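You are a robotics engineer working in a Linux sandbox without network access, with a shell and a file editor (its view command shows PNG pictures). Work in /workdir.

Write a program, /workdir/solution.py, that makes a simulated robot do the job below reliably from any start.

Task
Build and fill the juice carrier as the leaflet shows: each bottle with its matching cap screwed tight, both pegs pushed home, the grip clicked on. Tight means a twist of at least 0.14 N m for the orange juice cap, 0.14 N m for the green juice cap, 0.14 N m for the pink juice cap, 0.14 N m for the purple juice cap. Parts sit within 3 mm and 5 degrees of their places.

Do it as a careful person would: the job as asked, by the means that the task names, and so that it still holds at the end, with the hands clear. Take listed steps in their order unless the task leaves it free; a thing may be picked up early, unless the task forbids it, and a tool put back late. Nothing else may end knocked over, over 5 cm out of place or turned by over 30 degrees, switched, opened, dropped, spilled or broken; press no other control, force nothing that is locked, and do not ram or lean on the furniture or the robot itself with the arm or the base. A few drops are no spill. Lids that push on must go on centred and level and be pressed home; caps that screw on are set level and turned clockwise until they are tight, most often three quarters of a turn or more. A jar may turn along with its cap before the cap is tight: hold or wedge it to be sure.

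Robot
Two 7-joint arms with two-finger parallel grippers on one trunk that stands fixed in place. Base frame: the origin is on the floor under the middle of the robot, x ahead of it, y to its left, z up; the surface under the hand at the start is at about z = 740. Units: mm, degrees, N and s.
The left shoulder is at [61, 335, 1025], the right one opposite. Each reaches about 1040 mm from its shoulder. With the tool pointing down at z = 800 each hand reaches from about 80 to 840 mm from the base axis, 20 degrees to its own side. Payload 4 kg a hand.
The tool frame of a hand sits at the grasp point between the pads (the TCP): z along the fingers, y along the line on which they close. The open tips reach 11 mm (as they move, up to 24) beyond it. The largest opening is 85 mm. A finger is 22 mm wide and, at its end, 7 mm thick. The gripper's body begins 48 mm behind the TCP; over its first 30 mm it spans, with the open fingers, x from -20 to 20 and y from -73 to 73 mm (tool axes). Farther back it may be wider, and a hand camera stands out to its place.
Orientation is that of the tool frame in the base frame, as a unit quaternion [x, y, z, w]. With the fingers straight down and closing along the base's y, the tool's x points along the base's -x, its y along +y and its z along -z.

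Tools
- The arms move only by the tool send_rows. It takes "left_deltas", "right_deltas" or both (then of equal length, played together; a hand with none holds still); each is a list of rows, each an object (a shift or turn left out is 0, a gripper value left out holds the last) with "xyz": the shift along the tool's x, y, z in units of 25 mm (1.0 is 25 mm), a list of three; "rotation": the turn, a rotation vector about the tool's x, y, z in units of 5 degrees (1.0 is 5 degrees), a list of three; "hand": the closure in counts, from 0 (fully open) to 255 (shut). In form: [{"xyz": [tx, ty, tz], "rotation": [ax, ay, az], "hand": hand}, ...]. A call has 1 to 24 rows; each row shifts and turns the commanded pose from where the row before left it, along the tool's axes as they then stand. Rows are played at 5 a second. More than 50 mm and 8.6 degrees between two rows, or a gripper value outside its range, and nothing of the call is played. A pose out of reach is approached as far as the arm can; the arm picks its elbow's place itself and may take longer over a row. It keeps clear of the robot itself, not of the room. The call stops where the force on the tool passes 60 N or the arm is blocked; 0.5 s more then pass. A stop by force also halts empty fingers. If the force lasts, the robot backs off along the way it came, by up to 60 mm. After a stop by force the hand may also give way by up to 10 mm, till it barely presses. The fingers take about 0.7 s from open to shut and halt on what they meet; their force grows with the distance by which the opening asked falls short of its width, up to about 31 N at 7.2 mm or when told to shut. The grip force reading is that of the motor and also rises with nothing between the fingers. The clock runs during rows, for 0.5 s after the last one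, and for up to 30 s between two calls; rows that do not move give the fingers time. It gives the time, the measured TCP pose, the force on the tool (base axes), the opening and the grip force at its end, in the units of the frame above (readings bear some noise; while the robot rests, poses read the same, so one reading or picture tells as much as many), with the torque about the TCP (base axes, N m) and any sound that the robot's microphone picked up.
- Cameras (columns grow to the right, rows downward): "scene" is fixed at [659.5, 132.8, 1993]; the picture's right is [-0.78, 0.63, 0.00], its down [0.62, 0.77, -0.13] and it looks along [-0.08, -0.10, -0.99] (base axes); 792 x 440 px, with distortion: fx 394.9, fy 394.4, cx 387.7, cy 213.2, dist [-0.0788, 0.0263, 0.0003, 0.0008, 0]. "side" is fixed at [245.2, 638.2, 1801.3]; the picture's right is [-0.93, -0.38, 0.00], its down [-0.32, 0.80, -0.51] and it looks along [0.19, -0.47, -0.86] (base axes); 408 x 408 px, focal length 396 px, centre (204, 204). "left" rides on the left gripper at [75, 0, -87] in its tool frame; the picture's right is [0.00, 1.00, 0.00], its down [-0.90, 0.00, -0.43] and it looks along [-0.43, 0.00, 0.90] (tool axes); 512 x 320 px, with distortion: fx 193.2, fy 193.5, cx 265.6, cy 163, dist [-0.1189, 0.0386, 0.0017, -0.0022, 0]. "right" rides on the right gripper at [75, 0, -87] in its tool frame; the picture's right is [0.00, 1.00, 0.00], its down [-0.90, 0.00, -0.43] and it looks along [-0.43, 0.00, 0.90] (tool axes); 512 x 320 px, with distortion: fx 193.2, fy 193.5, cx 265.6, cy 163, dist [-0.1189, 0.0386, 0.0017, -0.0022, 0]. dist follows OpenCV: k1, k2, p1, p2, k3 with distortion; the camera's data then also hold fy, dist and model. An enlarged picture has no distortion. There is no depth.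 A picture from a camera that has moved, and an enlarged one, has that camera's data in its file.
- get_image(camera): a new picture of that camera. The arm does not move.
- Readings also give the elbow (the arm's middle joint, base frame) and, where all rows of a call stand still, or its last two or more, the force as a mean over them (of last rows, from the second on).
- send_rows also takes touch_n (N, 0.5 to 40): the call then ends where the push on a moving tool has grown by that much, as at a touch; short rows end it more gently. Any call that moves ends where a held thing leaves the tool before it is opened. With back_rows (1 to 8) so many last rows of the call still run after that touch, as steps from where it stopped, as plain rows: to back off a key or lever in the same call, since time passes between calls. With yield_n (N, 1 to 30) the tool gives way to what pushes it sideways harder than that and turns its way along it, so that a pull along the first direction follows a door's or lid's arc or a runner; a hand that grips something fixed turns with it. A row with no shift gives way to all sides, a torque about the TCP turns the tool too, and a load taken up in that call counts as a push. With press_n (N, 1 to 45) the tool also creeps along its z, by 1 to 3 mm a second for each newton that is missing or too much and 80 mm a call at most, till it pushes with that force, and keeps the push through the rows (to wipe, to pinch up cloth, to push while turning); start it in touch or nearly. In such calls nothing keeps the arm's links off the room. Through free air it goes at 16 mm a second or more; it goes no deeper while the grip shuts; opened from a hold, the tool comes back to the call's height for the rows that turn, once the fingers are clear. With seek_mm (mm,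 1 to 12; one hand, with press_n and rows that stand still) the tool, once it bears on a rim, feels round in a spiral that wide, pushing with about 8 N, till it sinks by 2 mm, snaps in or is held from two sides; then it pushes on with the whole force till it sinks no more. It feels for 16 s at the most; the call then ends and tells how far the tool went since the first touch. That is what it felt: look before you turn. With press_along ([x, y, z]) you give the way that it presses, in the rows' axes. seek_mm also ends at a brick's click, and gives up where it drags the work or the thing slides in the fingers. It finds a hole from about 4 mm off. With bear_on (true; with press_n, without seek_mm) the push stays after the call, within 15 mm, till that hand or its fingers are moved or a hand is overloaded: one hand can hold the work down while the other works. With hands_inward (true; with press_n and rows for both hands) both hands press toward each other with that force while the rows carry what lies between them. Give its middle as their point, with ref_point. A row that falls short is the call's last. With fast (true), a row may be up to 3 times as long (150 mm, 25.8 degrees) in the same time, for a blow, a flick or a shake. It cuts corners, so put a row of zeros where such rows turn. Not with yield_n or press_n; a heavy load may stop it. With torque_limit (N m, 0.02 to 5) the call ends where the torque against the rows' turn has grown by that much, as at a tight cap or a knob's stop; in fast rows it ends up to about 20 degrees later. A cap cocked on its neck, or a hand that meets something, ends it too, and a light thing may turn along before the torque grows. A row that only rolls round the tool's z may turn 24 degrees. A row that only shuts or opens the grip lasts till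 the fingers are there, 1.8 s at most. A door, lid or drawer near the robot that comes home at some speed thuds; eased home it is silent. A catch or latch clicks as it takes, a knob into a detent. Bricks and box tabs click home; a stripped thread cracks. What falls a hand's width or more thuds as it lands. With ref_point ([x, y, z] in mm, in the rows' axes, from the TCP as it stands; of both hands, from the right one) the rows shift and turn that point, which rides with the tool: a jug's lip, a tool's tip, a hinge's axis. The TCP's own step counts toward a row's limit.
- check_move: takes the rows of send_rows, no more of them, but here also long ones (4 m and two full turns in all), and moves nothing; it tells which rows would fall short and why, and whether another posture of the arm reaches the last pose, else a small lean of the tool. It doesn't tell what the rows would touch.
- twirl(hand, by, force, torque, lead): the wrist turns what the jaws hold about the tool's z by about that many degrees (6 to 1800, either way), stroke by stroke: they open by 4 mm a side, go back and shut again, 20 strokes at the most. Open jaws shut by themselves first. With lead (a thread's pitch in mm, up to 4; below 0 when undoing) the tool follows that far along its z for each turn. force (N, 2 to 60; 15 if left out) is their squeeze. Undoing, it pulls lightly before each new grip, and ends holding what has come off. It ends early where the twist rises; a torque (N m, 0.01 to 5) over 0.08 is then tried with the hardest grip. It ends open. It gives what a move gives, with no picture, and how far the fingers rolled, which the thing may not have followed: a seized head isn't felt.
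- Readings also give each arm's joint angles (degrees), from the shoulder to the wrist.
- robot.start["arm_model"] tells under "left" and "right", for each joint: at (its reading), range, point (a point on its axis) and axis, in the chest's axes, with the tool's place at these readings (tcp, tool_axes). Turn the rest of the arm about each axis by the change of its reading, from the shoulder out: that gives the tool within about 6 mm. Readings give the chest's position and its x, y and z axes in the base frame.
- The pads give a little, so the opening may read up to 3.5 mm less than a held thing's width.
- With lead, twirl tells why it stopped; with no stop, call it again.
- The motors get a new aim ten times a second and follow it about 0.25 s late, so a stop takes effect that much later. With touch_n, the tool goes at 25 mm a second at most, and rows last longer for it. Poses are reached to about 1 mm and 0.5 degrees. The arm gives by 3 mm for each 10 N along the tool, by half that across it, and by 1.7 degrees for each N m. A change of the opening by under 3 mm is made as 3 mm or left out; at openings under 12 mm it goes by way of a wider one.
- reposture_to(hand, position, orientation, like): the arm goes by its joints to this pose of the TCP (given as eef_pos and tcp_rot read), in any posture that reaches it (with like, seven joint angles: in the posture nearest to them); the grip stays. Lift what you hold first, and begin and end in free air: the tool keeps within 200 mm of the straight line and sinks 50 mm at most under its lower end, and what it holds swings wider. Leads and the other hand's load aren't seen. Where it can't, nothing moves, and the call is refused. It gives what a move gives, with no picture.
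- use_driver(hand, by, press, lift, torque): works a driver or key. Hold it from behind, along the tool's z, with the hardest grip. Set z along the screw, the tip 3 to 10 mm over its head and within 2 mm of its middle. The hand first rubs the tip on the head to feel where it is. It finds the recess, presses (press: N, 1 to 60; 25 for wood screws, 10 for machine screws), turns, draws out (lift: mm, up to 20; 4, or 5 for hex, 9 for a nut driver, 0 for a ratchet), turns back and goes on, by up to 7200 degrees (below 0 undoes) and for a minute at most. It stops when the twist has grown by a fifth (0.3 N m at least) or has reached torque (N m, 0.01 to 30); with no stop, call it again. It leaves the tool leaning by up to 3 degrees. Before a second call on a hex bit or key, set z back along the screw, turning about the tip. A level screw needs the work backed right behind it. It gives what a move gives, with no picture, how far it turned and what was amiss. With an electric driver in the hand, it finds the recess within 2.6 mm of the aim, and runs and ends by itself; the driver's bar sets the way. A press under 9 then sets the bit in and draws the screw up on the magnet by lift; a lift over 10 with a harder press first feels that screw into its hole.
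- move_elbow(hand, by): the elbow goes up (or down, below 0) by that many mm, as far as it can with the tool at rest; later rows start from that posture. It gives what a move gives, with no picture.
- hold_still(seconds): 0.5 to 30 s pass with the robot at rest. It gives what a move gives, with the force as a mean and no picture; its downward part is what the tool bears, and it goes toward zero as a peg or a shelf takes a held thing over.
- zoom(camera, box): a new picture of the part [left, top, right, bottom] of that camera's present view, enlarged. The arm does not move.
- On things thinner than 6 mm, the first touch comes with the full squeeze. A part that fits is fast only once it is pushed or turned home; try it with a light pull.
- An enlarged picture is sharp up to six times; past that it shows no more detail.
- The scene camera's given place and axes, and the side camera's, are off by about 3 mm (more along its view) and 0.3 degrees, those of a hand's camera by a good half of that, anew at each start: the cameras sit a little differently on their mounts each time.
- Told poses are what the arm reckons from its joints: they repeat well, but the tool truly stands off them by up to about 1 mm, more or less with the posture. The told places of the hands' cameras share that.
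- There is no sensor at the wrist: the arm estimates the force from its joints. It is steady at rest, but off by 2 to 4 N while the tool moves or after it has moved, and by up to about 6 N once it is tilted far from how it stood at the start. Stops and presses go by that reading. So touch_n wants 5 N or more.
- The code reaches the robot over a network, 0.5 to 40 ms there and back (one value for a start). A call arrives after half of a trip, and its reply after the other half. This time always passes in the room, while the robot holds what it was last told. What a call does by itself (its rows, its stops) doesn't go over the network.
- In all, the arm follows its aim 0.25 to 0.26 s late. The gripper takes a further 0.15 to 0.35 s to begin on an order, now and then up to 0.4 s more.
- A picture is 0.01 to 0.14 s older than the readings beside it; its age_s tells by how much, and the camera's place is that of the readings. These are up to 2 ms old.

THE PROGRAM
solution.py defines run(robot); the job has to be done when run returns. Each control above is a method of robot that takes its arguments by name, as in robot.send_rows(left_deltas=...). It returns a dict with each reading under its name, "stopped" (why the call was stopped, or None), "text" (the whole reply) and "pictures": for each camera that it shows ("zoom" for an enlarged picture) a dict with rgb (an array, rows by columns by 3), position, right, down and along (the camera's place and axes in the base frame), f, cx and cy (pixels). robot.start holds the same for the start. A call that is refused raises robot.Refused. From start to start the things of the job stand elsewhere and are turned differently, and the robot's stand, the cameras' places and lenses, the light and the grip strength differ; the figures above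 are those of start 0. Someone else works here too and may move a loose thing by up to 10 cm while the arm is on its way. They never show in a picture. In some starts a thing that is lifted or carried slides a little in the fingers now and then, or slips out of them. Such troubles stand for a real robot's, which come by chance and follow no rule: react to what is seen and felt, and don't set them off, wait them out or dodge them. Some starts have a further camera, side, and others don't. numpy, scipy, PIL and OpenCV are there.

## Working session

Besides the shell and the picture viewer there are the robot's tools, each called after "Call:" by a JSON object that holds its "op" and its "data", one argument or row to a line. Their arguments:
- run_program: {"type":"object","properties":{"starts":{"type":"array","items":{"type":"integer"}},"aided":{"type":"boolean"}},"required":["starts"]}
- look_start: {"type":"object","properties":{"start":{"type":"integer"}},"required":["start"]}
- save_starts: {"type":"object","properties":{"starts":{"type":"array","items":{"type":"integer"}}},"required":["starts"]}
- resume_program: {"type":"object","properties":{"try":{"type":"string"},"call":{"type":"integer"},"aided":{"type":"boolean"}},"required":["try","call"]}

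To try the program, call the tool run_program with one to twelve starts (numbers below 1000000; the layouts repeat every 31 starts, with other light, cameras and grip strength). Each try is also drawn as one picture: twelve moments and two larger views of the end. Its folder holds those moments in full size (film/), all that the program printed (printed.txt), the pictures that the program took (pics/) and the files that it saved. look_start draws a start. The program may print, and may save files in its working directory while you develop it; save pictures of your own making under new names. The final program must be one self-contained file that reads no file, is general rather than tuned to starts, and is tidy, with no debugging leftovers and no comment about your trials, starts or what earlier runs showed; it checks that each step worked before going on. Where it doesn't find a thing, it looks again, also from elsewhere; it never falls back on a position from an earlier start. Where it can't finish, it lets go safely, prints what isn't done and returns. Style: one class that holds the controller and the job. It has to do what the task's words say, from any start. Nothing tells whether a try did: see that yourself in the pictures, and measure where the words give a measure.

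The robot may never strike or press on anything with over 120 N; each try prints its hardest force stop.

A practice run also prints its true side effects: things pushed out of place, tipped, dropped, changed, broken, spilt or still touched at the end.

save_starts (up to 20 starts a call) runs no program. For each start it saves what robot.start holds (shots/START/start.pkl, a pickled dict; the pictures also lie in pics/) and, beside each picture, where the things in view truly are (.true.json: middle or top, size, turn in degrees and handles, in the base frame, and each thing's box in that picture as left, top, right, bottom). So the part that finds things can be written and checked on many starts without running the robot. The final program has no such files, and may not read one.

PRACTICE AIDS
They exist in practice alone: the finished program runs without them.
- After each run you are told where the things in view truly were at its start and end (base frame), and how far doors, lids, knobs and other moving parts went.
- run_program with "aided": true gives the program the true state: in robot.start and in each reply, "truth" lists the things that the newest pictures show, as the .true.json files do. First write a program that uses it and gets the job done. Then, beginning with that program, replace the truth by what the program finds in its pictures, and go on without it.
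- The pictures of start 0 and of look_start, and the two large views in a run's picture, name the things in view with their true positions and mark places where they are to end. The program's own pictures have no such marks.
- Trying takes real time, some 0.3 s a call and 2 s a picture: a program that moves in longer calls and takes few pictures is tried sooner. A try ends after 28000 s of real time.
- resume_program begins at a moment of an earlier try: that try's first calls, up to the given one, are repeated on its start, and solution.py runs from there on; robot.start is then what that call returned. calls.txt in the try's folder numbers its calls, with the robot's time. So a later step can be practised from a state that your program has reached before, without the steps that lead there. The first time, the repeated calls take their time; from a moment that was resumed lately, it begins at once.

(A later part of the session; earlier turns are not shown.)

```bash
cd /workdir && cat src/d_arm.py
```

```text
# ------------------------------------------------------------------ the arms

def tool_pose(numbers):
    """The tool's pose from six numbers: its place, its lean from straight down (two) and its twist."""
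    return frame(numbers[:3]) @ turn((*numbers[3:5], 0)) @ frame(yaw=numbers[5]) @ DOWN


def arm_vector(hand, pose):
    return place_of(pose) - WRIST * pose[:3, 2] - SHOULDER * (1, SIDE[hand], 1)


def is_level(pose):
    return pose[2, 2] > -0.3


def posture(hand, pose):
    """The seven joint angles that reach the pose with the elbow at its highest."""
    mirror = np.array([1, SIDE[hand], 1])
    x, y, z = arm_vector(hand, pose) * mirror
    span = np.clip(norm((x, y, z)), UPPER_ARM - FOREARM + 1, UPPER_ARM + FOREARM - 1)
    bend = np.arccos((span ** 2 - UPPER_ARM ** 2 - FOREARM ** 2) / (2 * UPPER_ARM * FOREARM))
    lean = np.arctan2(np.hypot(x, y), z) - np.arctan2(FOREARM * np.sin(bend), UPPER_ARM + FOREARM * np.cos(bend))
    heading, lean, bend = np.degrees([np.arctan2(y, x), lean, bend])
    forearm = frame(yaw=heading) @ turn((lean + bend) * Y)
    r = forearm[:3, :3].T @ (pose[:3, :3] * np.outer(mirror, mirror))
    sign = -1 if is_level(pose) else 1
    wrist = np.degrees([np.arctan2(sign * r[1, 2], sign * r[0, 2]), sign * np.arccos(np.clip(r[2, 2], -1, 1)),
                        np.arctan2(-sign * r[2, 1], sign * r[2, 0])])
    return np.r_[-heading, lean, 0, bend, wrist]


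def tool_numbers(hand, pose):
    """The inverse of tool_pose, with the twist inside the range of that hand's last joint."""
    lean = unit(np.cross(-Z, pose[:3, 2])) * np.degrees(np.arccos(np.clip(-pose[2, 2], -1, 1)))
    joints = posture(hand, pose)
    near = SIDE[hand] * (180 - joints[0] - joints[6] + joints[4] * np.cos(np.radians(joints[1] + joints[3])))
    return np.r_[place_of(pose), lean[:2], near + wrap(yaw_of(turn(-lean) @ pose @ DOWN) - near)]


def strain(hand, pose):
    """Zero for a comfortable pose, infinite for one out of reach."""
    arm, joints = arm_vector(hand, pose), posture(hand, pose)
    span, ahead = norm(arm), np.inf if is_level(pose) else arm[0] + max(0, SIDE[hand] * arm[1])
    heading, sway, bend, twist = np.abs(joints[[0, 4, 5, 6]] - (0, 0, 0, EASY_TWIST))
    if not ARM_SPAN[0] - 1 < span < ARM_SPAN[1] + 1 or heading > 90 or sway > 135 or bend > 113 or twist > 150:
        return np.inf
    excess = np.array([span - 680, 320 - span, 170 - ahead, heading - 65, 12 - joints[1], sway - 90, bend - 100,
                       25 - bend, twist - 90])
    return ((excess.clip(0) / (30, 30, 20, 8, 10, 20, 8, 10, 35)) ** 2).sum()


def within_reach(hand, pose, roomy=False):
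    """The pose, shifted level as far as is needed; if roomy, also so that the elbow stays ahead of the shoulder."""
    arm = arm_vector(hand, pose)
    level = np.sqrt(max(np.clip(norm(arm), ARM_SPAN[0], ARM_SPAN[1]) ** 2 - arm[2] ** 2, 0))
    under_elbow = FOREARM ** 2 - (0.98 * UPPER_ARM - arm[2]) ** 2
    if roomy and under_elbow > 0:
        level = max(level, 0.2 * UPPER_ARM + np.sqrt(under_elbow))
    return frame(unit(arm * (1, 1, 0)) * (level - norm(arm[:2]))) @ pose


def upright_tool(hand, place, twist=0.0):
    """The tool pointing down at that place, turned by so much from the middle of its range."""
    x, y, _ = np.asarray(place) - SHOULDER * (1, SIDE[hand], 1)
    return tool_pose([*place, 0, 0, np.degrees(np.arctan2(y, x)) + SIDE[hand] * (180 - EASY_TWIST + twist)])


def poses_between(hand, start, end, step=45.0):
    a, b = tool_numbers(hand, start), tool_numbers(hand, end)
    n = int(max(norm((b - a)[:3]) / step, (norm((b - a)[3:5]) + abs(b[5] - a[5])) / 8)) + 1
    return [tool_pose(a + (b - a) * (k + 1) / n) for k in range(n)]


def rows_along(start, poses):
    """Rows that lead through the poses. The robot rounds shifts to 0.1 mm, so each row makes up for the one before."""
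    rows = []
    for pose in poses:
        step = inv(start) @ pose
        step[:3, 3] = place_of(step).round(1)
        rows.append({"xyz": (place_of(step) / 25).tolist(), "rotation": (rotvec_of(step) / 5).tolist()})
        start = start @ step
    return rows


def closure(gap):
    return int(np.clip(round((85.1 - gap) * 3), 0, 255))


@functools.cache
def gripper_body(gap, boxes=None):
    """The gripper, or its first so many boxes, as a body that hides things and stands in the way."""
    grown = gripper_boxes(gap)[:boxes] + np.outer((-1.5, 1.5), X + Z)
    return shape(*[box(*bounds.T) for bounds in grown], spacing=5.0)


def arm_line(hand, pose):
    """Points along the middle of the arm, from the elbow to the gripper."""
    heading, lean = posture(hand, pose)[:2]
    elbow = frame(SHOULDER, -heading) @ turn(lean * Y) @ frame(UPPER_ARM * Z)
    joints = [place_of(elbow) * (1, SIDE[hand], 1), apply(pose, -WRIST * Z), apply(pose, -170 * Z)]
    return np.vstack([np.linspace(a, b, 6) for a, b in zip(joints, joints[1:])])


def arms_apart(poses):
    return cKDTree(arm_line("left", poses["left"])).query(arm_line("right", poses["right"]))[0].min()


def from_above(pose, hold, table):
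    """Whether the hand comes from above and stays over the table in that hold on a thing with that pose."""
    tool = pose @ hold["pose"]
    return tool[2, 2] < -0.49 and lowest_point(tool, hold["width"]) > table + 0.4


def partners(name, tool, gap):
    """The holds in which a hand can take over a board from the other one, whose tool has that pose on it."""
    points = skins([(gripper_body(gap + 16), tool)])[::3]
    return [{**hold, "opening": 26} for hold in GRASPS[kind_of(name)] if hold["cost"] < 0.5
            and abs(hold["pose"][:3, 2] @ tool[:3, 2]) < 0.3
            and box_distance(apply(inv(hold["pose"]), points), gripper_boxes(26)) > 8]


# ------------------------------------------------------------------ the controller

Setback = RuntimeError         # an attempt has failed, and may be made again


class CarrierJob:
    """Controls both arms and does the job."""

    def __init__(self, robot):
        self.robot = robot
        self.reading = dict(robot.start)
        self.table = TABLE
        self.things = {name: frame((0, y, 12)) for name, y in RACK_SLOTS.items()}
        self.things["rack"] = frame()                      # pose of each thing that was found and is not in a hand
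        self.racked = list(RACK_SLOTS)                     # the boards that stand in the rack
        self.built = []                                    # the parts that are in the carrier
        self.astray = {}                                   # parts that may have fallen, with where they last were
        self.held = {hand: None for hand in SIDE}          # name and pose in the tool frame
        self.grip_gap = {hand: 0.0 for hand in SIDE}       # the opening at the last grip
        self.origin = None                                 # where the held thing stood
        self.finished = []                                 # the steps done that do not add a part
        self.missed = {hand: [] for hand in SIDE}          # the poses that an arm did not get to
        self.sounds, self.rng = [], np.random.default_rng(0)
        self.scene_error, self.tiles, self.last_tones = None, {}, None
        self.aim = {hand: self.tool(hand) for hand in SIDE}
        self.aim_variance = {hand: np.ones(2) for hand in SIDE}
        self.at_work = sorted(SIDE, key=lambda hand: SIDE[hand] * self.aim[hand][1, 3])
        self.lens = {camera: as_camera(picture) for camera, picture in robot.start["pictures"].items()}
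        self.mount = {hand: inv(self.tool(hand)) @ self.lens[hand]["pose"] for hand in SIDE}
        self.mount_error = {hand: None for hand in SIDE}

    # -------------------------------------------------------------- readings and plain moves

    def call(self, control, **arguments):
        reply = getattr(self.robot, control)(**arguments)
        self.reading.update(reply)
        self.sounds += [line for line in reply["text"].splitlines() if line.startswith("heard")]
        return reply

    def tool(self, hand):
        pose = frame(self.reading[f"{hand}_eef_pos"])
        pose[:3, :3] = Rotation.from_quat(self.reading[f"{hand}_tcp_rot"]).as_matrix()
        return pose

    def gap(self, hand):
        return self.reading[f"{hand}_finger_gap"]

    def force(self, hand):
        return np.array(self.reading[f"{hand}_wrist_force"], float)

    def reset_aim(self, hand):
        self.aim[hand], self.aim_variance[hand] = self.tool(hand), np.ones(2)

    def track_aim(self, hand, distance):
        """Rows start from the robot's own aim, which is only known from where the tool stops after free moves.

        The variances of its place and turn are in units of that of one stop. The first grows with the distance moved.
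        """
        error, variance = inv(self.aim[hand]) @ self.tool(hand), self.aim_variance[hand]
        variance += (0.02 + variance[1] * (distance / 70) ** 2, 0.02)
        if norm(place_of(error)) < 1.5 * np.sqrt(1 + variance[0]):
            variance /= 1 + variance
            change = frame(variance[0] * place_of(error)) @ turn(variance[1] * rotvec_of(error))
            self.aim[hand] = self.aim[hand] @ change

    def follow(self, hand, poses, gap=None, **options):
        """Moves through the poses. Returns whether the hand got to the last one."""
        start = self.aim[hand]
        for first in range(0, len(poses), 24):
            part = poses[first:first + 24]
            rows = rows_along(self.aim[hand], part)
            if gap is not None:
                rows[0]["hand"] = closure(gap)
            reply = self.call("send_rows", **{f"{hand}_deltas": rows}, **options)
            self.aim[hand] = part[-1]
            ended = reply["stopped"] or (first + 24 < len(poses) and "out of reach" in reply["text"])
            if ended:
                self.reset_aim(hand)
            self.check_hold(hand)
            if ended:
                return False
        error = inv(self.aim[hand]) @ self.tool(hand)
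        if norm(place_of(error)) > 4 or norm(rotvec_of(error)) > 2:
            self.reset_aim(hand)
            return False
        if not options:
            self.track_aim(hand, norm(place_of(self.aim[hand] - start)))
        return True

    def check_hold(self, hand):
        if self.held[hand] and self.gap(hand) < self.grip_gap[hand] - 3:
            name = self.held[hand][0]
            self.lose(name)
            raise Setback(f"the {name} slipped out of the fingers")

    def slide(self, hand, goal, step=45.0, **options):
        """A straight move that ends at rest."""
        return self.follow(hand, poses_between(hand, self.aim[hand], goal, step) + [goal], **options)

    def slide_both(self, goals, step):
        rows = {f"{hand}_deltas": rows_along(self.aim[hand], poses_between(hand, self.aim[hand], goals[hand], step))
                for hand in SIDE}
        count = max(map(len, rows.values()))
        reply = self.call("send_rows", **{key: some + [{}] * (count - len(some)) for key, some in rows.items()})
        self.aim.update({hand: self.tool(hand) for hand in SIDE} if reply["stopped"] else goals)
        return not reply["stopped"]

    def set_gap(self, hand, gap):
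        self.call("send_rows", **{f"{hand}_deltas": [{"hand": closure(gap)}]})

    # -------------------------------------------------------------- the room

    def pose(self, name):
        for hand, load in self.held.items():
            if load and load[0] == name:
                return self.tool(hand) @ load[1]
        return self.things[name]

    def group(self, name):
        """The things that move as one with the named one."""
        if name == "base":
            return ["base", *self.built]
        return ["rack", *self.racked] if name in ("rack", *self.racked) else [name]

    def note(self, name, pose):
        """Notes where a thing is. What stands in the base, or with it in the rack, goes along."""
        change = pose @ inv(self.things.setdefault(name, pose))
        for other in self.group(name):
            self.things[other] = change @ self.things[other]

    def loads(self):
        return [load[0] for load in self.held.values() if load]

    def is_known(self, name):
        return name in self.things and self.things[name][2, 3] > self.table - 50

    def has_fallen(self, name):
        return self.is_loose(name) and kind_of(name) in PINCH_LINES and self.pose(name)[2, 2] < 0.994

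    def is_loose(self, name):
        return name in self.things and name not in ("base", *self.racked, *self.built)

    def lose(self, name):
        """Notes that a thing is no longer known to be where it was."""
        if name != "base":
            self.astray[name] = self.pose(name)
        self.things.pop(name, None)
        self.built = [other for other in self.built if other != name]
        self.held = {hand: None if load and load[0] == name else load for hand, load in self.held.items()}

    def doubt(self, name):
        """Has a loose thing searched for anew, as it may have been knocked over."""
        if self.is_loose(name):
            self.lose(name)

    def bodies(self, *skipped):
        """Model and pose of everything in the room and in the hands, but for the named things."""
        return [(model_of(name), self.pose(name)) for name in (*self.things, *self.loads()) if name not in skipped]

    def gripper(self, hand):
        return gripper_body(round(self.gap(hand))), self.tool(hand)

    def obstacles(self, *skipped):
        return skins(self.bodies(*skipped))

    def clearance(self, tool, gap, points, load=None):
        """Free distance round the gripper, and round what it holds, at that pose."""
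        local = apply(inv(tool), points)
        near = (np.abs(local[:, 0] - 24) < 110) & (np.abs(local[:, 1]) < 105) & (local[:, 2] < 56)
        result = min(30, lowest_point(tool, gap) - self.table + 8, box_distance(local[near], gripper_boxes(gap)))
        if load:
            model, pose = model_of(load[0]), tool @ load[1]
            result = min(result, box_distance(apply(inv(pose), points), model["bounds"][None]),
                         apply(pose, model["corners"])[:, 2].min() - self.table + 8)
        return result

    def crowding(self, tool, width, opening, points):
        """The cost of coming to that pose with the fingers so far open, and of closing them to the width."""
        free = min(self.clearance(tool @ frame(-back * Z), opening, points) for back in (0, 20, 45, 85))
        return np.inf if free < 0.5 or lowest_point(tool, width) < self.table - 0.5 else 6 * max(0, 1 - free / 8) ** 2

    def route(self, hand, goal, gap):
        """A way to the goal that suits the arm and keeps clear of everything. A load is kept low."""
        start, load = self.aim[hand], self.held[hand]
        points = np.vstack([self.obstacles(load and load[0])[::3], skins([self.gripper(OTHER[hand])])])
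        ends = [(self.clearance(pose, gap, points, load), place_of(pose)) for pose in (start, goal)]
        way, floor = (place_of(goal) - place_of(start)) * (1, 1, 0), min(start[2, 3], goal[2, 3])
< truncated lines 311-376 >
...posture_to", hand=hand, like=posture(hand, near).tolist(),
                          position=place_of(near).tolist(),
                          orientation=Rotation.from_matrix(near[:3, :3]).as_quat().tolist())
            except self.robot.Refused:
                continue
            self.reset_aim(hand)
            self.check_hold(hand)
            return
        raise Setback(f"the {hand} arm finds no way into another posture")

    def raised(self, hand, pose):
        return within_reach(hand, frame(((1140 if self.held[hand] else 1090) - pose[2, 3]) * Z) @ pose, True)

    def unwind(self, hand):
        """Rises into free air and ends there in an easy posture, with the tool pointing down."""
        self.slide(hand, self.raised(hand, self.aim[hand]))
        x, y, z = place_of(self.aim[hand])
        self.reposture(hand, self.raised(hand, upright_tool(hand, (max(x, 300), y, z))))

    def prepare(self, hand, goal):
        """Brings the arm into a posture from which plain moves lead to the goal."""
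        joints, best = np.array(self.reading[f"{hand}_joint angles"]), posture(hand, self.tool(hand))
        if joints[1] < 0 or np.abs(joints - best).max() > 100 or is_level(self.aim[hand]):
            self.unwind(hand)
        if is_level(goal):
            self.travel(hand, self.raised(hand, upright_tool(hand, place_of(goal) - 100 * goal[:3, 2])))
            self.reposture(hand, self.raised(hand, goal))

    def reach(self, hand, goal, gap=85):
        """Takes the empty hand to a pose, with the other one out of the way."""
        self.park(OTHER[hand])
        self.prepare(hand, goal)
        self.travel(hand, within_reach(hand, goal), gap)

    def park(self, hand):
        """Takes the hand out to its own side, out of the other's way and out of the pictures."""
        if hand in self.at_work:
            rest = upright_tool(hand, (260, 730 * SIDE[hand], 1000))
            self.prepare(hand, rest)
            self.travel(hand, rest, None if self.held[hand] else 85)
            self.at_work.remove(hand)

    def park_both(self):
        """The hand that came last leaves first. If it cannot, the other one goes first the next time."""
        self.at_work.reverse()
        for hand in list(self.at_work):
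            self.park(hand)

    # -------------------------------------------------------------- looking

    def picture(self, camera, points=None, margin=12.0):
        """A new picture, enlarged to the points with that margin (mm) round them."""
        lens = dict(self.lens[camera])
        if camera in SIDE:
            lens["pose"] = self.tool(camera) @ self.mount[camera]
        size = np.array(lens["rgb"].shape[1::-1])
        picture = None
        if points is not None:
            uv = project(lens, np.vstack([points + margin * d for d in np.r_[np.eye(3), -np.eye(3)]]))
            low, high = uv.min(0).clip(0, size), uv.max(0).clip(0, size)
            finest = lens["f"] / (3.2 * norm(points.mean(0) - place_of(lens["pose"])))
            half = size / 2 * max(((high - low) / size).max(), finest, 1 / 5)
            if half[0] < 0.45 * size[0]:
                middle = ((low + high) / 2).clip(half, size - half)
                corners = np.r_[middle - half, middle + half].round().astype(int).tolist()
                picture = self.call("zoom", camera=camera, box=corners)["pictures"]["zoom"]
        picture = picture or self.call("get_image", camera=camera)["pictures"][camera]
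        if camera not in SIDE:
            return as_view(picture)
        tool, error = self.tool(camera), self.mount_error[camera]
        view = as_view(picture, np.eye(4) if error is None else tool @ error @ inv(tool))
        view["covers"] = [(gripper_body(round(self.gap(camera)), 16), tool), self.gripper(OTHER[camera])]
        return view

    def vantage(self, hand, points, worth, subject=None, later=()):
        """The pose from which that hand's camera best sees the points. worth rates (0 to 1) the directions to it.

        The pose leaves room for the other hand to turn, where it is and at the later poses.
        """
        middle, other = points.mean(0), OTHER[hand]
        covers, busy = [*self.bodies(subject), self.gripper(other)], [self.aim[other], *later]
        swept = [(self.gripper(other)[0], pose @ frame(yaw=yaw)) for pose in busy for yaw in range(0, 360, 60)]
        obstacles, best = skins([*self.bodies(), *swept])[::3], (np.inf, None)
        tools = [frame(middle) @ sight for sight in SIGHTS]
        eyes = [place_of(tool @ self.mount[hand]) for tool in tools]
        costs = [self.effort(hand, tool) + 15 * (1 - worth(unit(eye - middle))) for tool, eye in zip(tools, eyes)]
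        for cost, tool, eye in sorted(zip(costs, tools, eyes), key=rank):
            if cost >= best[0]:
                break
            way = poses_between(hand, self.aim[hand], tool)
            pairs = [(tool, pose) for pose in later] + [(pose, busy[0]) for pose in (frame(80 * Z) @ tool, *way[::-3])]
            if (all(arms_apart({hand: own, other: pose}) > 230 for own, pose in pairs)
                    and self.clearance(tool, 85, obstacles) >= 25):
                cost += 15 * (1 - unhidden(points, eye, covers).mean()) + len(way) / 10
                best = min(best, (cost, tool), key=rank)
        return best[1]

    def overview(self):
        """A sharp view of the whole table, pieced together from enlarged pictures of the scene camera."""
        self.park_both()
        whole = self.picture("scene")
        size = np.array(whole["rgb"].shape[1::-1])
        tile = size * min(1, 1.25 * whole["f"] / (whole["pose"][2, 3] - self.table))
        uv = project(whole, box(np.arange(300, 1000, 25), np.arange(-680, 700, 25), (self.table, self.table + 80)))
        uv = uv[(uv > 0).all(1) & (uv < size).all(1)]
        low, high = np.minimum(uv.min(0), size - tile), np.maximum(uv.max(0) - tile, 0)
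        counts = np.ceil((high - low).clip(0) / (0.92 * tile)).astype(int) + 1
        for corner in itertools.product(*[np.linspace(low[k], high[k], counts[k]) for k in (0, 1)]):
            inside = ((uv > corner) & (uv < corner + tile)).all(1)
            left, top, right, bottom = corners = np.r_[corner, corner + tile].astype(int).tolist()
            tones = whole["tones"][top:bottom, left:right]
            if inside.any() and (corner not in self.tiles or norm(tones - self.tiles[corner][0], axis=2).max() > 0.2):
                picture = self.call("zoom", camera="scene", box=corners)["pictures"]["zoom"]
                self.tiles[corner] = tones.copy(), as_camera(picture)
        view = top_view([whole, *[view for _, view in self.tiles.values()]], (200, -800), (1250, 800), self.table, 1.25)
        return view if self.scene_error is None else {**view, "pose": self.scene_error @ view["pose"]}

    def find(self, view, name, least, anywhere=True):
        """Looks for a thing where it was, or anywhere in the picture. Returns whether it was found with that merit."""
        old, group = self.things.get(name), self.group(name)
        parts = [(model_of(other), paint_of(other), np.eye(4) if other == name else inv(old) @ self.things[other])
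                 for other in group]
        rest = {**view, "vacant": view["vacant"].copy()}
        for other, pose in self.things.items():
            if other != name and sort_of(other) == sort_of(name):
                blank_out(rest, model_of(other), pose)
        pose, merit = settle(rest, parts, old, old, 8, 3) if self.is_known(name) else (None, -1)
        if anywhere and (pose is None or (abs(old[2, 3] - self.table) < 4 and not self.has_fallen(name))):
            elsewhere = search(rest, parts, frame(self.table * Z), yaws_of(name if len(group) == 1 else "rack"))
            pose, merit = elsewhere if elsewhere[1] > merit + 0.1 else (pose, merit)
        self.found(name, view, pose, merit, anywhere)
        if merit < max(least, 0.45 if name == "grip" else 0):          # shadows have the grip's colour
            return False
        if old is not None:
            period = SYMMETRY[kind_of(name)]
            pose = about(place_of(pose), frame(yaw=period * round(yaw_of(old @ inv(pose)) / period))) @ pose
        if old is None or norm(place_of(pose) - place_of(old)) > 6 or norm(rotvec_of(inv(old) @ pose)) > 15:
            self.note(name, pose)
        for model, _, place in parts:
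            blank_out(view, model, pose @ place)
        return True

    def survey(self, wanted):
        """Finds everything on the table anew, as things may have been moved. The wanted thing has to be found."""
        view = self.overview()
        changed = self.last_tones is not None and norm(view["tones"] - self.last_tones, axis=2) > 0.2
        self.last_tones = view["tones"]
        names = [name for name in KIT if name not in (*self.built, *self.racked, *self.astray, *self.loads())]
        for name in [name for name in names if not self.find(view, name, 0.55, anywhere=False)]:
            self.find(view, name, 0.25)
        for name in ("base", "rack", *self.astray, wanted):
            if not self.is_known(name) and name not in self.loads():
                least = 0.55 if name in self.astray else 0.25
                if not (name in self.astray and self.hunt(name, view, changed) or self.find(view, name, least)):
                    self.look_around(name, least)
                self.astray.pop(name, None)

    def hunt(self, name, top, changed):
        """Searches for a part that may have fallen, however it lies. Returns whether it was found."""
        model, paint = model_of(name), paint_of(name)
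        radius = norm(model["bounds"][1] - model["middle"])
        mass = cv2.GaussianBlur(paint_map(top, paint) * (top["vacant"] + changed) / 255, (0, 0), radius / 4)
        spots = []
        while len(spots) < 3 and mass.max() > 0.08:
            peak = cv2.minMaxLoc(mass)[3]
            cv2.circle(mass, peak, int(radius + 30), 0, -1)
            spots += filter(in_work_area, [point_under(top, peak, self.table + 20)])
        spots.insert(1, np.r_[apply(self.astray[name], model["middle"])[:2], self.table + 40])
        for spot in spots:
            views = self.views_round(spot, radius + 45)
            for view, other in itertools.product(views, self.things):
                if paint_of(other) == paint:
                    blank_out(view, model_of(other), self.things[other])
            result = len(views) > 1 and locate(model, paint, views, spot, self.bodies(), self.table)
            self.hunted(name, views, spot, result)
            if result and result["merit"] > 0.08 * max(result["count"], 100):
                pose = rolled_right(model, views, result["pose"], self.bodies()) if name == "grip" else result["pose"]
                pose = at_rest(model, pose, self.table)
                if name.startswith("green slat") and not reads_upright(views, pose):
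                    pose = pose @ about(model["middle"], turn(180 * X))
                self.things[name] = max(same_poses(name, pose), key=lambda pose: pose[2, 2])
                return True
        return False

    def views_round(self, spot, radius):
        """Pictures of a place from three sides, other ones each time, by the hand that is nearer to it."""
        hand, views, rays = "left" if spot[1] > 0 else "right", [], []
        first = unit(np.r_[self.rng.uniform(-0.7, 0.7, 2), 1])

        def worth(ray):
            return np.prod(np.linalg.svd([*rays, ray])[1]) if rays else ray @ first

        self.park(OTHER[hand])
        for _ in range(3):
            tool = self.vantage(hand, spot + ring(radius / 2, 10), worth)
            if tool is not None:
                self.reach(hand, tool)
                views.append(self.picture(hand, spot[None], radius))
                rays.append(unit(place_of(views[-1]["pose"]) - spot))
        return views

    def look_around(self, name, least):
        """Searches for a thing that the scene camera does not show with the hands' cameras."""
        likely = "right" if kind_of(name) in ("cap", "bottle") else "left"
        for hand in (likely, OTHER[likely]):
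            for x, y, twist in ((650, 330, 0), (450, 400, 90), (450, 150, -90), (650, 60, 0), (600, 560, 0)):
                self.reach(hand, upright_tool(hand, (x, y * SIDE[hand], 1030), twist))
                view = self.picture(hand)
                for model, pose in self.bodies(*self.group(name)) + view["covers"]:
                    blank_out(view, model, pose, 4)
                if self.find(view, name, least):
                    return
        raise Setback(f"the {name} is nowhere to be seen")

    def corners(self, *names):
        return np.vstack([apply(self.pose(name), model_of(name)["corners"]) for name in names])

    def refine(self, name, views, shift, angle):
        """Fits a standing thing to pictures, up to about that shift and turn from where it is thought to be."""
        model, near = model_of(name), np.array([shift, shift, 0.7, 0.05, 0.05, angle])
        result = fit_twice(model, self.pose(name), views, near, near * (3, 3, 1, 1, 1, 2),
                           frame(apply(self.pose(name), model["middle"])), self.bodies(name))
        result["share"] = paint_share(views[0], model, paint_of(name), result["pose"], self.bodies(name))
        self.seen(name, views, result)
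        return result

    def calibrate(self, hand):
        """Finds how the hand's camera sits on its mount, from views of the base from all round."""
        shots, self.mount_error[hand] = [], None
        for twist, height in ((-100, 170), (0, 215), (100, 170)):
            place = place_of(self.pose("base")) + height * Z
            self.reach(hand, upright_tool(hand, place, twist))
            view = self.picture(hand, self.corners("base"))
            rough = self.refine("base", [view], 4, 2)
            result = fit(MODELS["base"], rough["pose"], [view], (1, 1, 1, 0.4, 0.4, 0.4), view["pose"])
            self.seen("base", [view], result)
            if result["support"] < 0.35:
                raise Setback("the base is not where it should be")
            shots.append((self.tool(hand), *result["matches"][0]))
        base, camera = self.pose("base"), frame(place_of(self.mount[hand]))

        def unpack(v):
            return moved(np.eye(4), camera, v[:6]), base @ frame(v[6:9], v[9])

        def residuals(v):
            error, pose = unpack(v)
            parts = [np.r_[v[:6], v[8]] / (2, 2, 2, 0.3, 0.3, 0.3, 1)]
            for tool, view, points, uv, normal, weight in shots:
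                shown = project({**view, "pose": tool @ error @ inv(tool) @ view["pose"]}, apply(pose, points))
                parts.append(((shown - uv) * normal).sum(1) * np.sqrt(weight))
            return np.concatenate(parts)

        solution = least_squares(residuals, np.zeros(10))
        self.mount_error[hand], self.things["base"] = unpack(solution.x)
```

```bash
cd /workdir && sed -n 305,382p src/d_arm.py
```

```text
    def route(self, hand, goal, gap):
        """A way to the goal that suits the arm and keeps clear of everything. A load is kept low."""
        start, load = self.aim[hand], self.held[hand]
        points = np.vstack([self.obstacles(load and load[0])[::3], skins([self.gripper(OTHER[hand])])])
        ends = [(self.clearance(pose, gap, points, load), place_of(pose)) for pose in (start, goal)]
        way, floor = (place_of(goal) - place_of(start)) * (1, 1, 0), min(start[2, 3], goal[2, 3])
        track = np.array([tool_numbers(hand, pose) for pose in poses_between(hand, start, goal, 30)[:-1]])
        if not len(track):
            return [goal, goal]
        arch = np.sin(np.linspace(0, np.pi, len(track) + 2))[1:-1, None]

        def lifted(pose, height):
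            return within_reach(hand, frame((height - pose[2, 3]) * Z) @ pose, norm(way) > 250)

        def lowest(pose):
            margin = min(22, *[free - 2 + 0.3 * norm((place - place_of(pose))[:2]) for free, place in ends])
            heights = np.arange(floor if load else pose[2, 3], 1300, 15)
            return next((z for z in heights if self.clearance(lifted(pose, z), gap, points, load) >= margin), 1300)

        def option(bow, righting):
            """Cost and corners of a way that bows aside, and on which the tool's lean lessens by that share."""
            numbers = track + arch * (bow * np.r_[np.cross(Z, way), 0, 0, 0] - righting * track * (0, 0, 0, 1, 1, 0))
            poses = [tool_pose(row) for row in numbers]
            heights = np.array([start[2, 3], *[lowest(pose) for pose in poses], goal[2, 3]])
            heights[1:-1] = np.max([heights[:-2], heights[1:-1], heights[2:]], 0)
            heights = np.minimum(np.maximum.accumulate(heights), np.maximum.accumulate(heights[::-1])[::-1])[1:-1]
            first, last = [within_reach(hand, frame(max(0, z - pose[2, 3]) * Z) @ pose)
                           for pose, z in ((start, heights[0]), (goal, heights[-1]))]
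            corners = [first, first, *[lifted(pose, z) for pose, z in zip(poses, heights)], last, last, goal, goal]
            worst = min(30, max(strain(hand, pose) for pose in corners))
            cost = (heights.mean() - floor) * (1 if load else 0.2) + 5 * max(0, heights.max() - 1150)
            return cost + 25 * max(0, worst - 2), corners

        least, corners = np.inf, None
        bows = (0, 0.2, -0.2, 0.4, -0.4, 0.6, -0.6) if norm(way) > 150 else (0,)
        rightings = (0,) if is_level(start) or is_level(goal) else (0, 1)
        ways = [(60 * abs(bow) + 30 * righting, bow, righting) for bow in bows for righting in rightings]
        for extra, bow, righting in sorted(ways):
            cost, found = option(bow, righting) if extra < least else (np.inf, None)
            if cost + extra < least:
                least, corners = cost + extra, found
        return sum([poses_between(hand, a, b) for a, b in zip([start, *corners], corners)], [])

    def travel(self, hand, goal, gap=None):
        """Goes to the goal round everything. Where the arm falls short, it tries once more from a fresh posture."""
        if hand not in self.at_work:
            self.at_work.append(hand)
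        for fresh in (False, True):
            if fresh:
                self.unwind(hand)
            if self.follow(hand, self.route(hand, goal, max(self.gap(hand), gap or 0)), gap):
                return
            if self.reading["stopped"]:
                break
            if norm(place_of(goal - self.aim[hand])) < 12 and self.slide(hand, goal):
                return
            if is_level(goal):
                break
        self.missed[hand].append(goal)
        raise Setback(f"the {hand} hand did not get to its goal")

    def effort(self, hand, tool):
        """The strain of a pose, and more for each time that the arm did not get to one like it."""
        return strain(hand, tool) + 12 * sum(
            norm(place_of(pose - tool)) < 130 and norm(rotvec_of(inv(pose) @ tool)) < 25 for pose in self.missed[hand])

    def reposture(self, hand, goal):
        """Goes by the joints to a pose in free air, or near it, and so ends with the elbow up and the wrist unwound."""
        for shift in ((0, 0, 0), (0, 0, 60), (0, 100, 0), (80, 0, 0), (-80, 60, 30), (0, 220, 60), (60, -100, 100)):
            near = within_reach(hand, frame(np.multiply(shift, (1, SIDE[hand], 1))) @ goal)
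            try:
                self.call("reposture_to", hand=hand, like=posture(hand, near).tolist(),
                          position=place_of(near).tolist(),
                          orientation=Rotation.from_matrix(near[:3, :3]).as_quat().tolist())
            except self.robot.Refused:
                continue
            self.reset_aim(hand)
            self.check_hold(hand)
```

```bash
cd /workdir && sed -n 1,380p src/e_job.py
```

```text
    # -------------------------------------------------------------- planning

    def choose(self, name, pose, goals, grasps, rise=20.0, hands=SIDE):
        """Cost, hand, grasp and goal of the best way to take a thing from that pose to one of the goals."""
        points, options = self.obstacles(name), []
        for hand, hold in itertools.product(hands, grasps):
            tool = pose @ hold["pick"]
            cost = self.effort(hand, tool)
            if cost < np.inf:
                ready = within_reach(hand, tool @ frame(-85 * Z))
                cost = hold["cost"] + max(cost, strain(hand, frame(25 * Z) @ tool), min(20, strain(hand, ready)) / 2)
            for goal in goals if cost < np.inf else ():
                tool = goal @ hold["pose"]
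                placing = max(self.effort(hand, tool), strain(hand, frame(rise * Z) @ tool))
                options.append((cost + placing, hand, hold, goal))
        best, known = (np.inf, None, None, None), {}

        def crowding(tool, width, opening):
            key = tool.tobytes()
            if key not in known:
                known[key] = self.crowding(tool, width, opening, points)
            return known[key]

        for cost, hand, hold, goal in sorted(options, key=rank):
            if cost >= best[0]:
                break
            cost += crowding(pose @ hold["pick"], hold["width"], hold["opening"])
            if cost < best[0]:
                cost += crowding(frame(3 * Z) @ goal @ hold["pose"], hold["width"], min(85, hold["width"] + 8))
            if cost < best[0]:
                best = (cost, hand, hold, goal)
        return best

    def free_places(self, name, hands=SIDE, taken=None):
        """Poses on the table with room round them, away from the base or from the taken pose, the handiest first."""
        grid = np.array(list(itertools.product(range(330, 760, 25), range(-450, 451, 25))), float)
        taken = place_of(self.pose("base") if taken is None else taken)
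        room = np.minimum(cKDTree(self.obstacles(name)[:, :2]).query(grid)[0], norm(grid - taken[:2], axis=1) - 150)
        room -= norm(model_of(name)["corners"][:, :2], axis=1).max()
        here = place_of(self.pose(name))[:2]
        taker = max(hands, key=lambda hand: SIDE[hand] * here[1])
        spans = [norm(grid - SHOULDER[:2] * (1, side), axis=1) for side in (SIDE[taker], np.sign(here[1]))]
        cost = np.abs(spans[0] - 520) + 2 * (spans[1] - 650).clip(0)
        cost += 0.6 * norm(grid - here, axis=1) + 4 * (70 - room).clip(0)
        places = []
        for k in np.argsort(cost):
            if room[k] > 20 and len(places) < 4 and all(norm(grid[k] - other) > 70 for other in places):
                places.append(grid[k])
        return [frame((*place, self.table), yaw) for place in places for yaw in range(0, 360, 30)]

    def plan(self, name, goals, rise, hands=SIDE):
        """Hand, grasp and goal to take a part to one of the goals. An awkward one is first moved to a better place."""
        kind = kind_of(name)
        cost, *choice = self.choose(name, self.pose(name), goals, GRASPS[kind], rise, hands)
        if cost > 9 and name not in RACK_SLOTS:
            stops = [(self.choose(name, place, goals, GRASPS[kind], rise, hands)[0], place)
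                     for place in self.free_places(name, hands) if yaw_of(place) % 360 < SYMMETRY[kind] - 1]
            least = min([later for later, _ in stops], default=np.inf)
            places = [place @ frame(yaw=yaw) for later, place in stops if later <= least + 2
                      for yaw in range(0, 360, SYMMETRY[kind])]
            first, *move = self.choose(name, self.pose(name), places, ROUGH_GRASPS[kind])
            if max(first, least) + 3 < cost:
                self.relocate(name, *move)
                self.survey(name)
                cost, *choice = self.choose(name, self.pose(name), goals, GRASPS[kind], rise, hands)
        if cost == np.inf:
            self.make_room(name)
        return choice

    def way_from(self, name, taken):
        """Cost, hand, grasp and goal of the best way to move a thing away from that pose."""
        return self.choose(name, self.pose(name), self.free_places(name, taken=taken), ROUGH_GRASPS[kind_of(name)])

    def make_room(self, name):
        """For a part that cannot be gripped: moves its nearest neighbour away or drags it clear. Ends this attempt."""
        skin = apply(self.pose(name), model_of(name)["skin"])
        staying = (name, "base", "rack", "leaflet", "handle", *self.built)
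        distances = {other: cKDTree(skin).query(self.corners(other))[0].min() for other in self.things
                     if other not in staying and not self.has_fallen(other)}
        for other in sorted(distances, key=distances.get):
            cost, *move = self.way_from(other, self.pose(name)) if distances[other] < 70 else [np.inf]
            if cost < np.inf:
                self.relocate(other, *move)
                break
        else:
            if self.is_loose(name) and np.ptp(skin[:, 2]) < 55:
                self.drag(name, *self.way_to_drag(name))
        raise Setback(f"there was no room to grip the {name}")

    def way_to_drag(self, name):
        """Hand, pose with the shut fingers on top of a low part, and the shift that takes it into the open."""
        skin, points = apply(self.pose(name), model_of(name)["skin"]), self.obstacles(name)
        top, room, options = skin[skin[:, 2] > skin[:, 2].max() - 2].mean(0), cKDTree(points), []
        for heading in range(0, 360, 20):
            shift = apply(frame(yaw=heading), 60 * X)
            gaps = [min(40, room.query(skin + share * shift)[0].min()) for share in (0, 0.15, 0.3, 0.6, 1)]
            options.append((np.abs(top + shift - (520, 0, 0))[0] / 3 - gaps[-1] - 3 * min(gaps[1:]), heading, shift))
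        shift, options = min(options)[2], []
        for hand, heading, lean, spin in itertools.product(SIDE, range(0, 360, 45), (0, 25, 50), range(0, 360, 60)):
            tool = frame(top, heading) @ turn(lean * Y) @ DOWN @ frame(-20 * Z, spin)
            tool = frame((top[2] - lowest_point(tool, 0)) * Z) @ tool
            cost = lean / 10 + sum(self.effort(hand, frame(way) @ tool) for way in (30 * Z, shift))
            options.append((cost, hand, tool))
        for cost, hand, tool in sorted(options, key=rank):
            stations = [frame(way) @ tool for way in (30 * Z, 0 * Z, shift / 2, shift)]
            if cost < np.inf and min(self.clearance(station, 0, points) for station in stations) > 3:
                return hand, tool, shift
        raise Setback(f"the {name} is out of reach")

    def drag(self, name, hand, tool, shift):
        self.reach(hand, frame(30 * Z) @ tool, 0)
        self.slide(hand, frame(-14 * Z) @ tool, 3, touch_n=6)
        self.slide(hand, frame(shift - Z) @ self.aim[hand], 5)
        self.doubt(name)
        self.slide(hand, frame(30 * Z) @ self.aim[hand], 10)

    def seats(self, name, *seats):
        """The poses that a part may have in those seats in the base."""
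        yaws = range(0, 360, SYMMETRY[kind_of(name)])
        return [self.pose("base") @ seat @ frame(yaw=yaw) for seat in seats for yaw in yaws]

    # -------------------------------------------------------------- picking and placing

    def observe(self, name, views, shift, angle):
        """Notes exactly where pictures show a thing."""
        result = self.refine(name, views, shift, angle)
        loose = self.is_loose(name)
        if result["count"] < 30 and not loose:
            return
        if result["support"] < 0.3 or (loose and result["share"] < 0.25):
            self.doubt(name)
            raise Setback(f"the {name} is not where it was")
        self.note(name, result["pose"])

    def inspect(self, hand, name, tool, shift=4.0, angle=4.0):
        """Looks at a thing from that pose of the hand."""
        self.reach(hand, tool)
        self.observe(name, [self.picture(hand, self.corners(name), 20)], shift, angle)

    def grip(self, hand, name, hold):
        """Goes in with the open fingers and shuts them on a thing."""
        tool = self.pose(name) @ hold["pick"]
        tool = frame(max(0, self.table + 0.8 - lowest_point(tool, hold["width"])) * Z) @ tool
        self.slide(hand, tool @ frame(-40 * Z), gap=hold["opening"])
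        if not self.slide(hand, tool, 10, touch_n=8):
            self.doubt(name)
            raise Setback(f"the fingers met something beside the {name}")
        self.set_gap(hand, 0)
        if not -4 < self.gap(hand) - hold["width"] < hold["slack"]:
            self.set_gap(hand, hold["opening"])
            self.doubt(name)
            raise Setback(f"the fingers missed the {name}")
        along = place_of(inv(self.pose(name) @ hold["pick"]) @ self.tool(hand)) * (1, 0, 1)
        self.held[hand] = name, frame(-along) @ inv(hold["pose"])
        self.grip_gap[hand] = min(self.gap(hand), hold["width"])

    def take(self, hand, name, hold):
        """Looks at a thing from close by, grips it and lifts it."""
        self.inspect(hand, name, self.pose(name) @ hold["pick"] @ frame(-85 * Z))
        self.grip(hand, name, hold)
        way = self.pose(name)[:3, 2] if name in self.racked else Z
        self.origin, self.racked = self.things.pop(name), [other for other in self.racked if other != name]
        self.slide(hand, frame((30 if name == "handle" else 25) * way) @ self.aim[hand], 10)

    def let_go(self, hand, opening, back=45.0):
        """Opens the fingers and draws them back."""
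        name = self.held[hand][0]
        self.things[name] = self.pose(name)
        self.held[hand] = None
        self.set_gap(hand, opening)
        self.slide(hand, within_reach(hand, self.aim[hand] @ frame(-back * Z)), 20)

    def carry(self, hand, goal):
        """Takes the held thing to that pose."""
        tool = goal @ inv(self.held[hand][1])
        if is_level(tool) != is_level(self.aim[hand]):
            self.prepare(hand, tool)
        self.travel(hand, tool)

    def lower(self, hand, goal, step=5.0, touch=6.0):
        """Moves the held thing straight to that pose, or till it touches. Returns how far it is short."""
        tool = goal @ inv(self.held[hand][1])
        way = unit(place_of(tool) - place_of(self.aim[hand]))
        self.slide(hand, tool, step, touch_n=touch)
        return (place_of(tool) - place_of(self.tool(hand))) @ way

    def set_down(self, hand, goal):
        """Puts the held thing down at that pose."""
        name = self.held[hand][0]
        self.carry(hand, frame(25 * Z) @ goal)
        self.check_load(hand, [self.picture(hand, self.corners(name), 20)])
        self.carry(hand, frame(22 * Z) @ goal)
        self.lower(hand, frame(-1.5 * Z) @ goal)
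        self.let_go(hand, self.gap(hand) + (10 if name in RACK_SLOTS else 24))
        self.things[name] = goal

    def put_aside(self, hand):
        """Stands the held thing on a free place, or else puts it back where it was."""
        (name, held), points = self.held[hand], self.obstacles(self.held[hand][0])
        places = [] if name in ("base", "handle") else self.free_places(name, [hand])
        costs = [self.effort(hand, place @ inv(held)) for place in places]
        costs = [cost + self.crowding(frame(3 * Z) @ place @ inv(held), self.gap(hand), self.gap(hand), points)
                 if cost < 30 else cost for cost, place in zip(costs, places)]
        self.set_down(hand, [*places, self.origin][np.argmin([*costs, 30])])

    def relocate(self, name, hand, hold, goal):
        if hand is None:
            raise Setback(f"there is no way to move the {name}")
        self.take(hand, name, hold)
        self.set_down(hand, goal)

    def check_load(self, hand, views):
        """Fits the held thing to pictures: it may have slid or swung between the pads, a board even far."""
        name, axes = self.held[hand][0], self.tool(hand) @ frame(16 * Z)
        near = (0.3, 0.4, 1.2, 0.4, 0.8, 0.4) if len(views) == 1 else (1.4, 0.5, 2, 0.5, 2, 0.5)
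        swung = [moved(self.pose(name), axes, (0, 0, 0, 0, angle, 0)) for angle in range(-54, 55, 12)
                 if name in RACK_SLOTS and len(views) > 1]
        result = fit_twice(model_of(name), self.pose(name), views, near, (4, 0.5, 5, 0.5, 6, 0.5), axes,
                           self.bodies(name), swung)
        self.seen(name, views, result)
        self.held[hand] = (name, inv(self.tool(hand)) @ result["pose"])

    def side_view(self, hand, host, *names):
        """A picture of things by that hand's camera, made to agree with what is known of the host's pose."""
        view, model = self.picture(hand, self.corners(host, *names), 5), model_of(host)
        result = fit(model, self.pose(host), [view], (1.2, 1.2, 1.2, 0.1, 0.1, 0.1),
                     frame(apply(self.pose(host), model["middle"])), self.bodies(host))
        self.seen(host, [view], result)
        if result["support"] > 0.4:
            view = {**view, "pose": self.pose(host) @ inv(result["pose"]) @ view["pose"]}
        return view

    def watch(self, hand, name, later):
        """Takes the free hand to where it sees the other's load from the side. Returns whether it got there."""
        points, across = apply(self.pose(name), model_of(name)["edges"][:, 0]), self.aim[OTHER[hand]][:3, 1]
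        post = self.vantage(hand, points[::len(points) // 50], lambda ray: abs(ray @ across), name, later)
        if post is not None:
            with contextlib.suppress(Setback):
                self.prepare(hand, post)
                self.travel(hand, post, 85)
                return True
        self.park(hand)
        return False

    def line_up(self, hand, hosts, place, seat):
        """Carries the held part to a place before its seat, both relative to the last host. Both hands look at them."""
        (name, held), other = self.held[hand], OTHER[hand]
        self.carry(hand, self.pose(hosts[-1]) @ place)
        seated = self.pose(hosts[-1]) @ seat @ inv(held)
        watched = self.watch(other, name, [seated, seated @ frame(-70 * Z)])
        for _ in range(3):
            self.carry(hand, self.pose(hosts[-1]) @ place)
            views = [self.picture(hand, self.corners(name, *hosts), 3)]
            for host in hosts:
                self.observe(host, views, 1.5, 1.5)
            self.check_load(hand, [*views, self.side_view(other, hosts[0], name)] if watched else views)
            error = inv(self.pose(hosts[-1]) @ place) @ self.pose(name)
            if norm(rotvec_of(error)) > 15:
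                raise Setback(f"the {name} has turned in the fingers")
            if norm(place_of(error)) < 7 and norm(rotvec_of(error)) < 4:
                return

    def ease_in(self, hand, start, depth, radius):
        """Lowers the held part from that pose in small loops, so that it finds the edges of its opening.

        A slat's loops are longer than wide, as its ends are hard to see. Returns whether the part sank freely.
        """
        name, back = self.held[hand][0], inv(self.held[hand][1])
        radii = np.array([radius + (kind_of(name) == "slat"), radius])
        self.slide(hand, start @ back, 15)
        height, poses = self.tool(hand)[2, 3], []
        for k, share in enumerate(np.linspace(0, 1, 3 * int(depth) + 1)[1:]):
            x, y = radii * (np.cos(1.25 * k), np.sin(1.25 * k)) * min(1, 3 * np.sin(np.pi * share))
            poses.append(start @ frame((x, y, -depth * share)) @ back)
        return self.follow(hand, poses, touch_n=8) and height - self.tool(hand)[2, 3] > depth - 1.8

    def feed(self, hand, goal, mouths):
        """Lowers the held part into its seat, circling at the heights of the mouths and wherever it catches."""
        name, mouths, catches = self.held[hand][0], list(mouths), 0
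        while catches < 3:
            if mouths:
                start = goal @ frame((mouths.pop(0) + 2) * Z)
                free = self.pose(name)[2, 3] < start[2, 3] + 8 or self.lower(hand, start) < 2
                free = free and self.ease_in(hand, start, min(7, start[2, 3] - goal[2, 3]), 1 + 0.6 * catches)
            else:
                free = self.lower(hand, goal @ frame(-1 * Z)) < 4
                if free:
                    return True
            if not free:
                catches += 1
                mouths.insert(0, self.pose(name)[2, 3] - goal[2, 3] + 3)
        return False

    def misfit(self, hand, name, seat):
        """Looks at a part in the carrier and notes its pose. Returns that pose relative to its seat."""
        views = [self.picture(hand, self.corners("base", name), 5)]
        self.observe("base", views, 3, 2)
        self.things[name] = self.pose("base") @ seat
        if norm(place_of(self.aim[OTHER[hand]]) - place_of(self.pose(name))) < 400:
            views.append(self.side_view(OTHER[hand], "base", name))
        crooked = [self.pose(name) @ about(63 * side * X, turn(side * angle * Y))
                   for side in (-1, 1) for angle in (8, 16, 24, 32) if kind_of(name) == "slat"]
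        result = fit_twice(model_of(name), self.pose(name), views, (1.5, 1.5, 1.5, 1, 1, 2), (6, 3, 6, 2, 3, 4),
                           others=self.bodies(name), rivals=crooked)
        result["share"] = paint_share(views[0], model_of(name), paint_of(name), result["pose"], self.bodies(name))
        self.seen(name, views, result)
        if result["weakest"] < 0.38 or result["share"] < 0.12:
            self.lose(name)
            raise Setback(f"the {name} is not in its seat")
        self.things[name] = result["pose"]
        return inv(self.pose("base") @ seat) @ result["pose"]

    def confirm(self, hand, name, seat):
        """Counts a part as built if it is seen to sit in its seat."""
        error = self.misfit(hand, name, seat)
        if norm(place_of(error)) > 5 or norm(rotvec_of(error)) > 6:
            raise Setback(f"the {name} does not sit right")
        self.things[name] = self.pose("base") @ seat
        self.built.append(name)

    # -------------------------------------------------------------- fallen parts

    def resting(self, name, pose):
        """The part turned like that pose, on the table over the origin."""
        pose = frame(-place_of(pose)) @ pose
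        return frame((self.table - apply(pose, model_of(name)["corners"])[:, 2].min()) * Z) @ pose

    def pinches_for(self, name, *poses):
        """The holds in which the hand comes from above when the part has any of these poses."""
        return [hold for hold in pinches(kind_of(name)) if all(from_above(pose, hold, self.table) for pose in poses)]

    def way_to_rest(self, name, rest, later):
        """Cost, hand, grasp, goal and start of the best way to lay a fallen part down in that way on a free place.

        The place is one from which the part can well be turned on, into one of the later rests.
        """
        goals = [place @ frame(-self.table * Z) @ rest for place in self.free_places(name)]
        holds = [(extra + hold["cost"], inv(rest) @ pose @ hold["pose"], hold) for extra, other in later
                 for pose in same_poses(name, rest) for hold in self.pinches_for(name, other, pose)]
        holds = [{**hold, "cost": cost, "pose": tool, "pick": tool} for cost, tool, hold in sorted(holds, key=rank)]
        costs = [self.choose(name, goal, [goal], holds[:40])[0] for goal in goals]
        goals = [goal for goal, cost in zip(goals, costs) if cost <= min(costs) + 6]
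        options = [(*self.choose(name, pose, goals, self.pinches_for(name, rest, pose)), pose)
                   for pose in same_poses(name, self.pose(name))]
        return min(options, key=rank)

    def turn_up(self, name):
        """Stands a fallen part upright, with one hand or from hand to hand; or else lays it down so that it can be."""
        pose, upright = self.pose(name), [(0, frame(self.table * Z))]
        sides = [(25, self.resting(name, turn(rotvec))) for rotvec in SIDE_TURNS.get(kind_of(name), [])]
        options = []
        for rests, later in ((upright, []), (sides, upright), ([(50, self.resting(name, pose))], upright + sides),
                             ([(100, self.resting(name, pose))], [])):
            for extra, rest in rests:
                if all(option[0] > extra for option in options):
                    cost, *way = self.way_to_rest(name, rest, later)
                    options.append((cost + extra, *way))
        if name in RACK_SLOTS:
            holds = [hold for hold in self.pinches_for(name, pose)
                     if hold["width"] > 6 and partners(name, hold["pose"], hold["width"])]
            cost, hand, hold, _ = self.choose(name, pose, [pose], holds)
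            options.append((cost / 2 + 15, hand, hold, None, pose))
        cost, hand, hold, goal, self.things[name] = min(options, key=rank)
        if cost == np.inf:
            self.make_room(name)
        elif goal is not None:
            self.relocate(name, hand, hold, goal)
        else:
            self.take(hand, name, hold)
            self.hand_over(hand)
            self.put_aside(OTHER[hand])

    def meeting(self, giver):
        """The pose in the air at which the other hand can best take over the held board, and its hold."""
        (name, held), taker = self.held[giver], OTHER[giver]
        points, options = self.obstacles(name)[::2], []
        for hold in partners(name, inv(held), round(self.gap(giver))):
            level = swing(-inv(held)[:3, 2] - hold["pose"][:3, 2], Z) @ frame(-model_of(name)["middle"])
            for x, y, height, yaw in itertools.product((380, 480), (-120, 0, 120), (90, 170, 260), range(0, 360, 20)):
```

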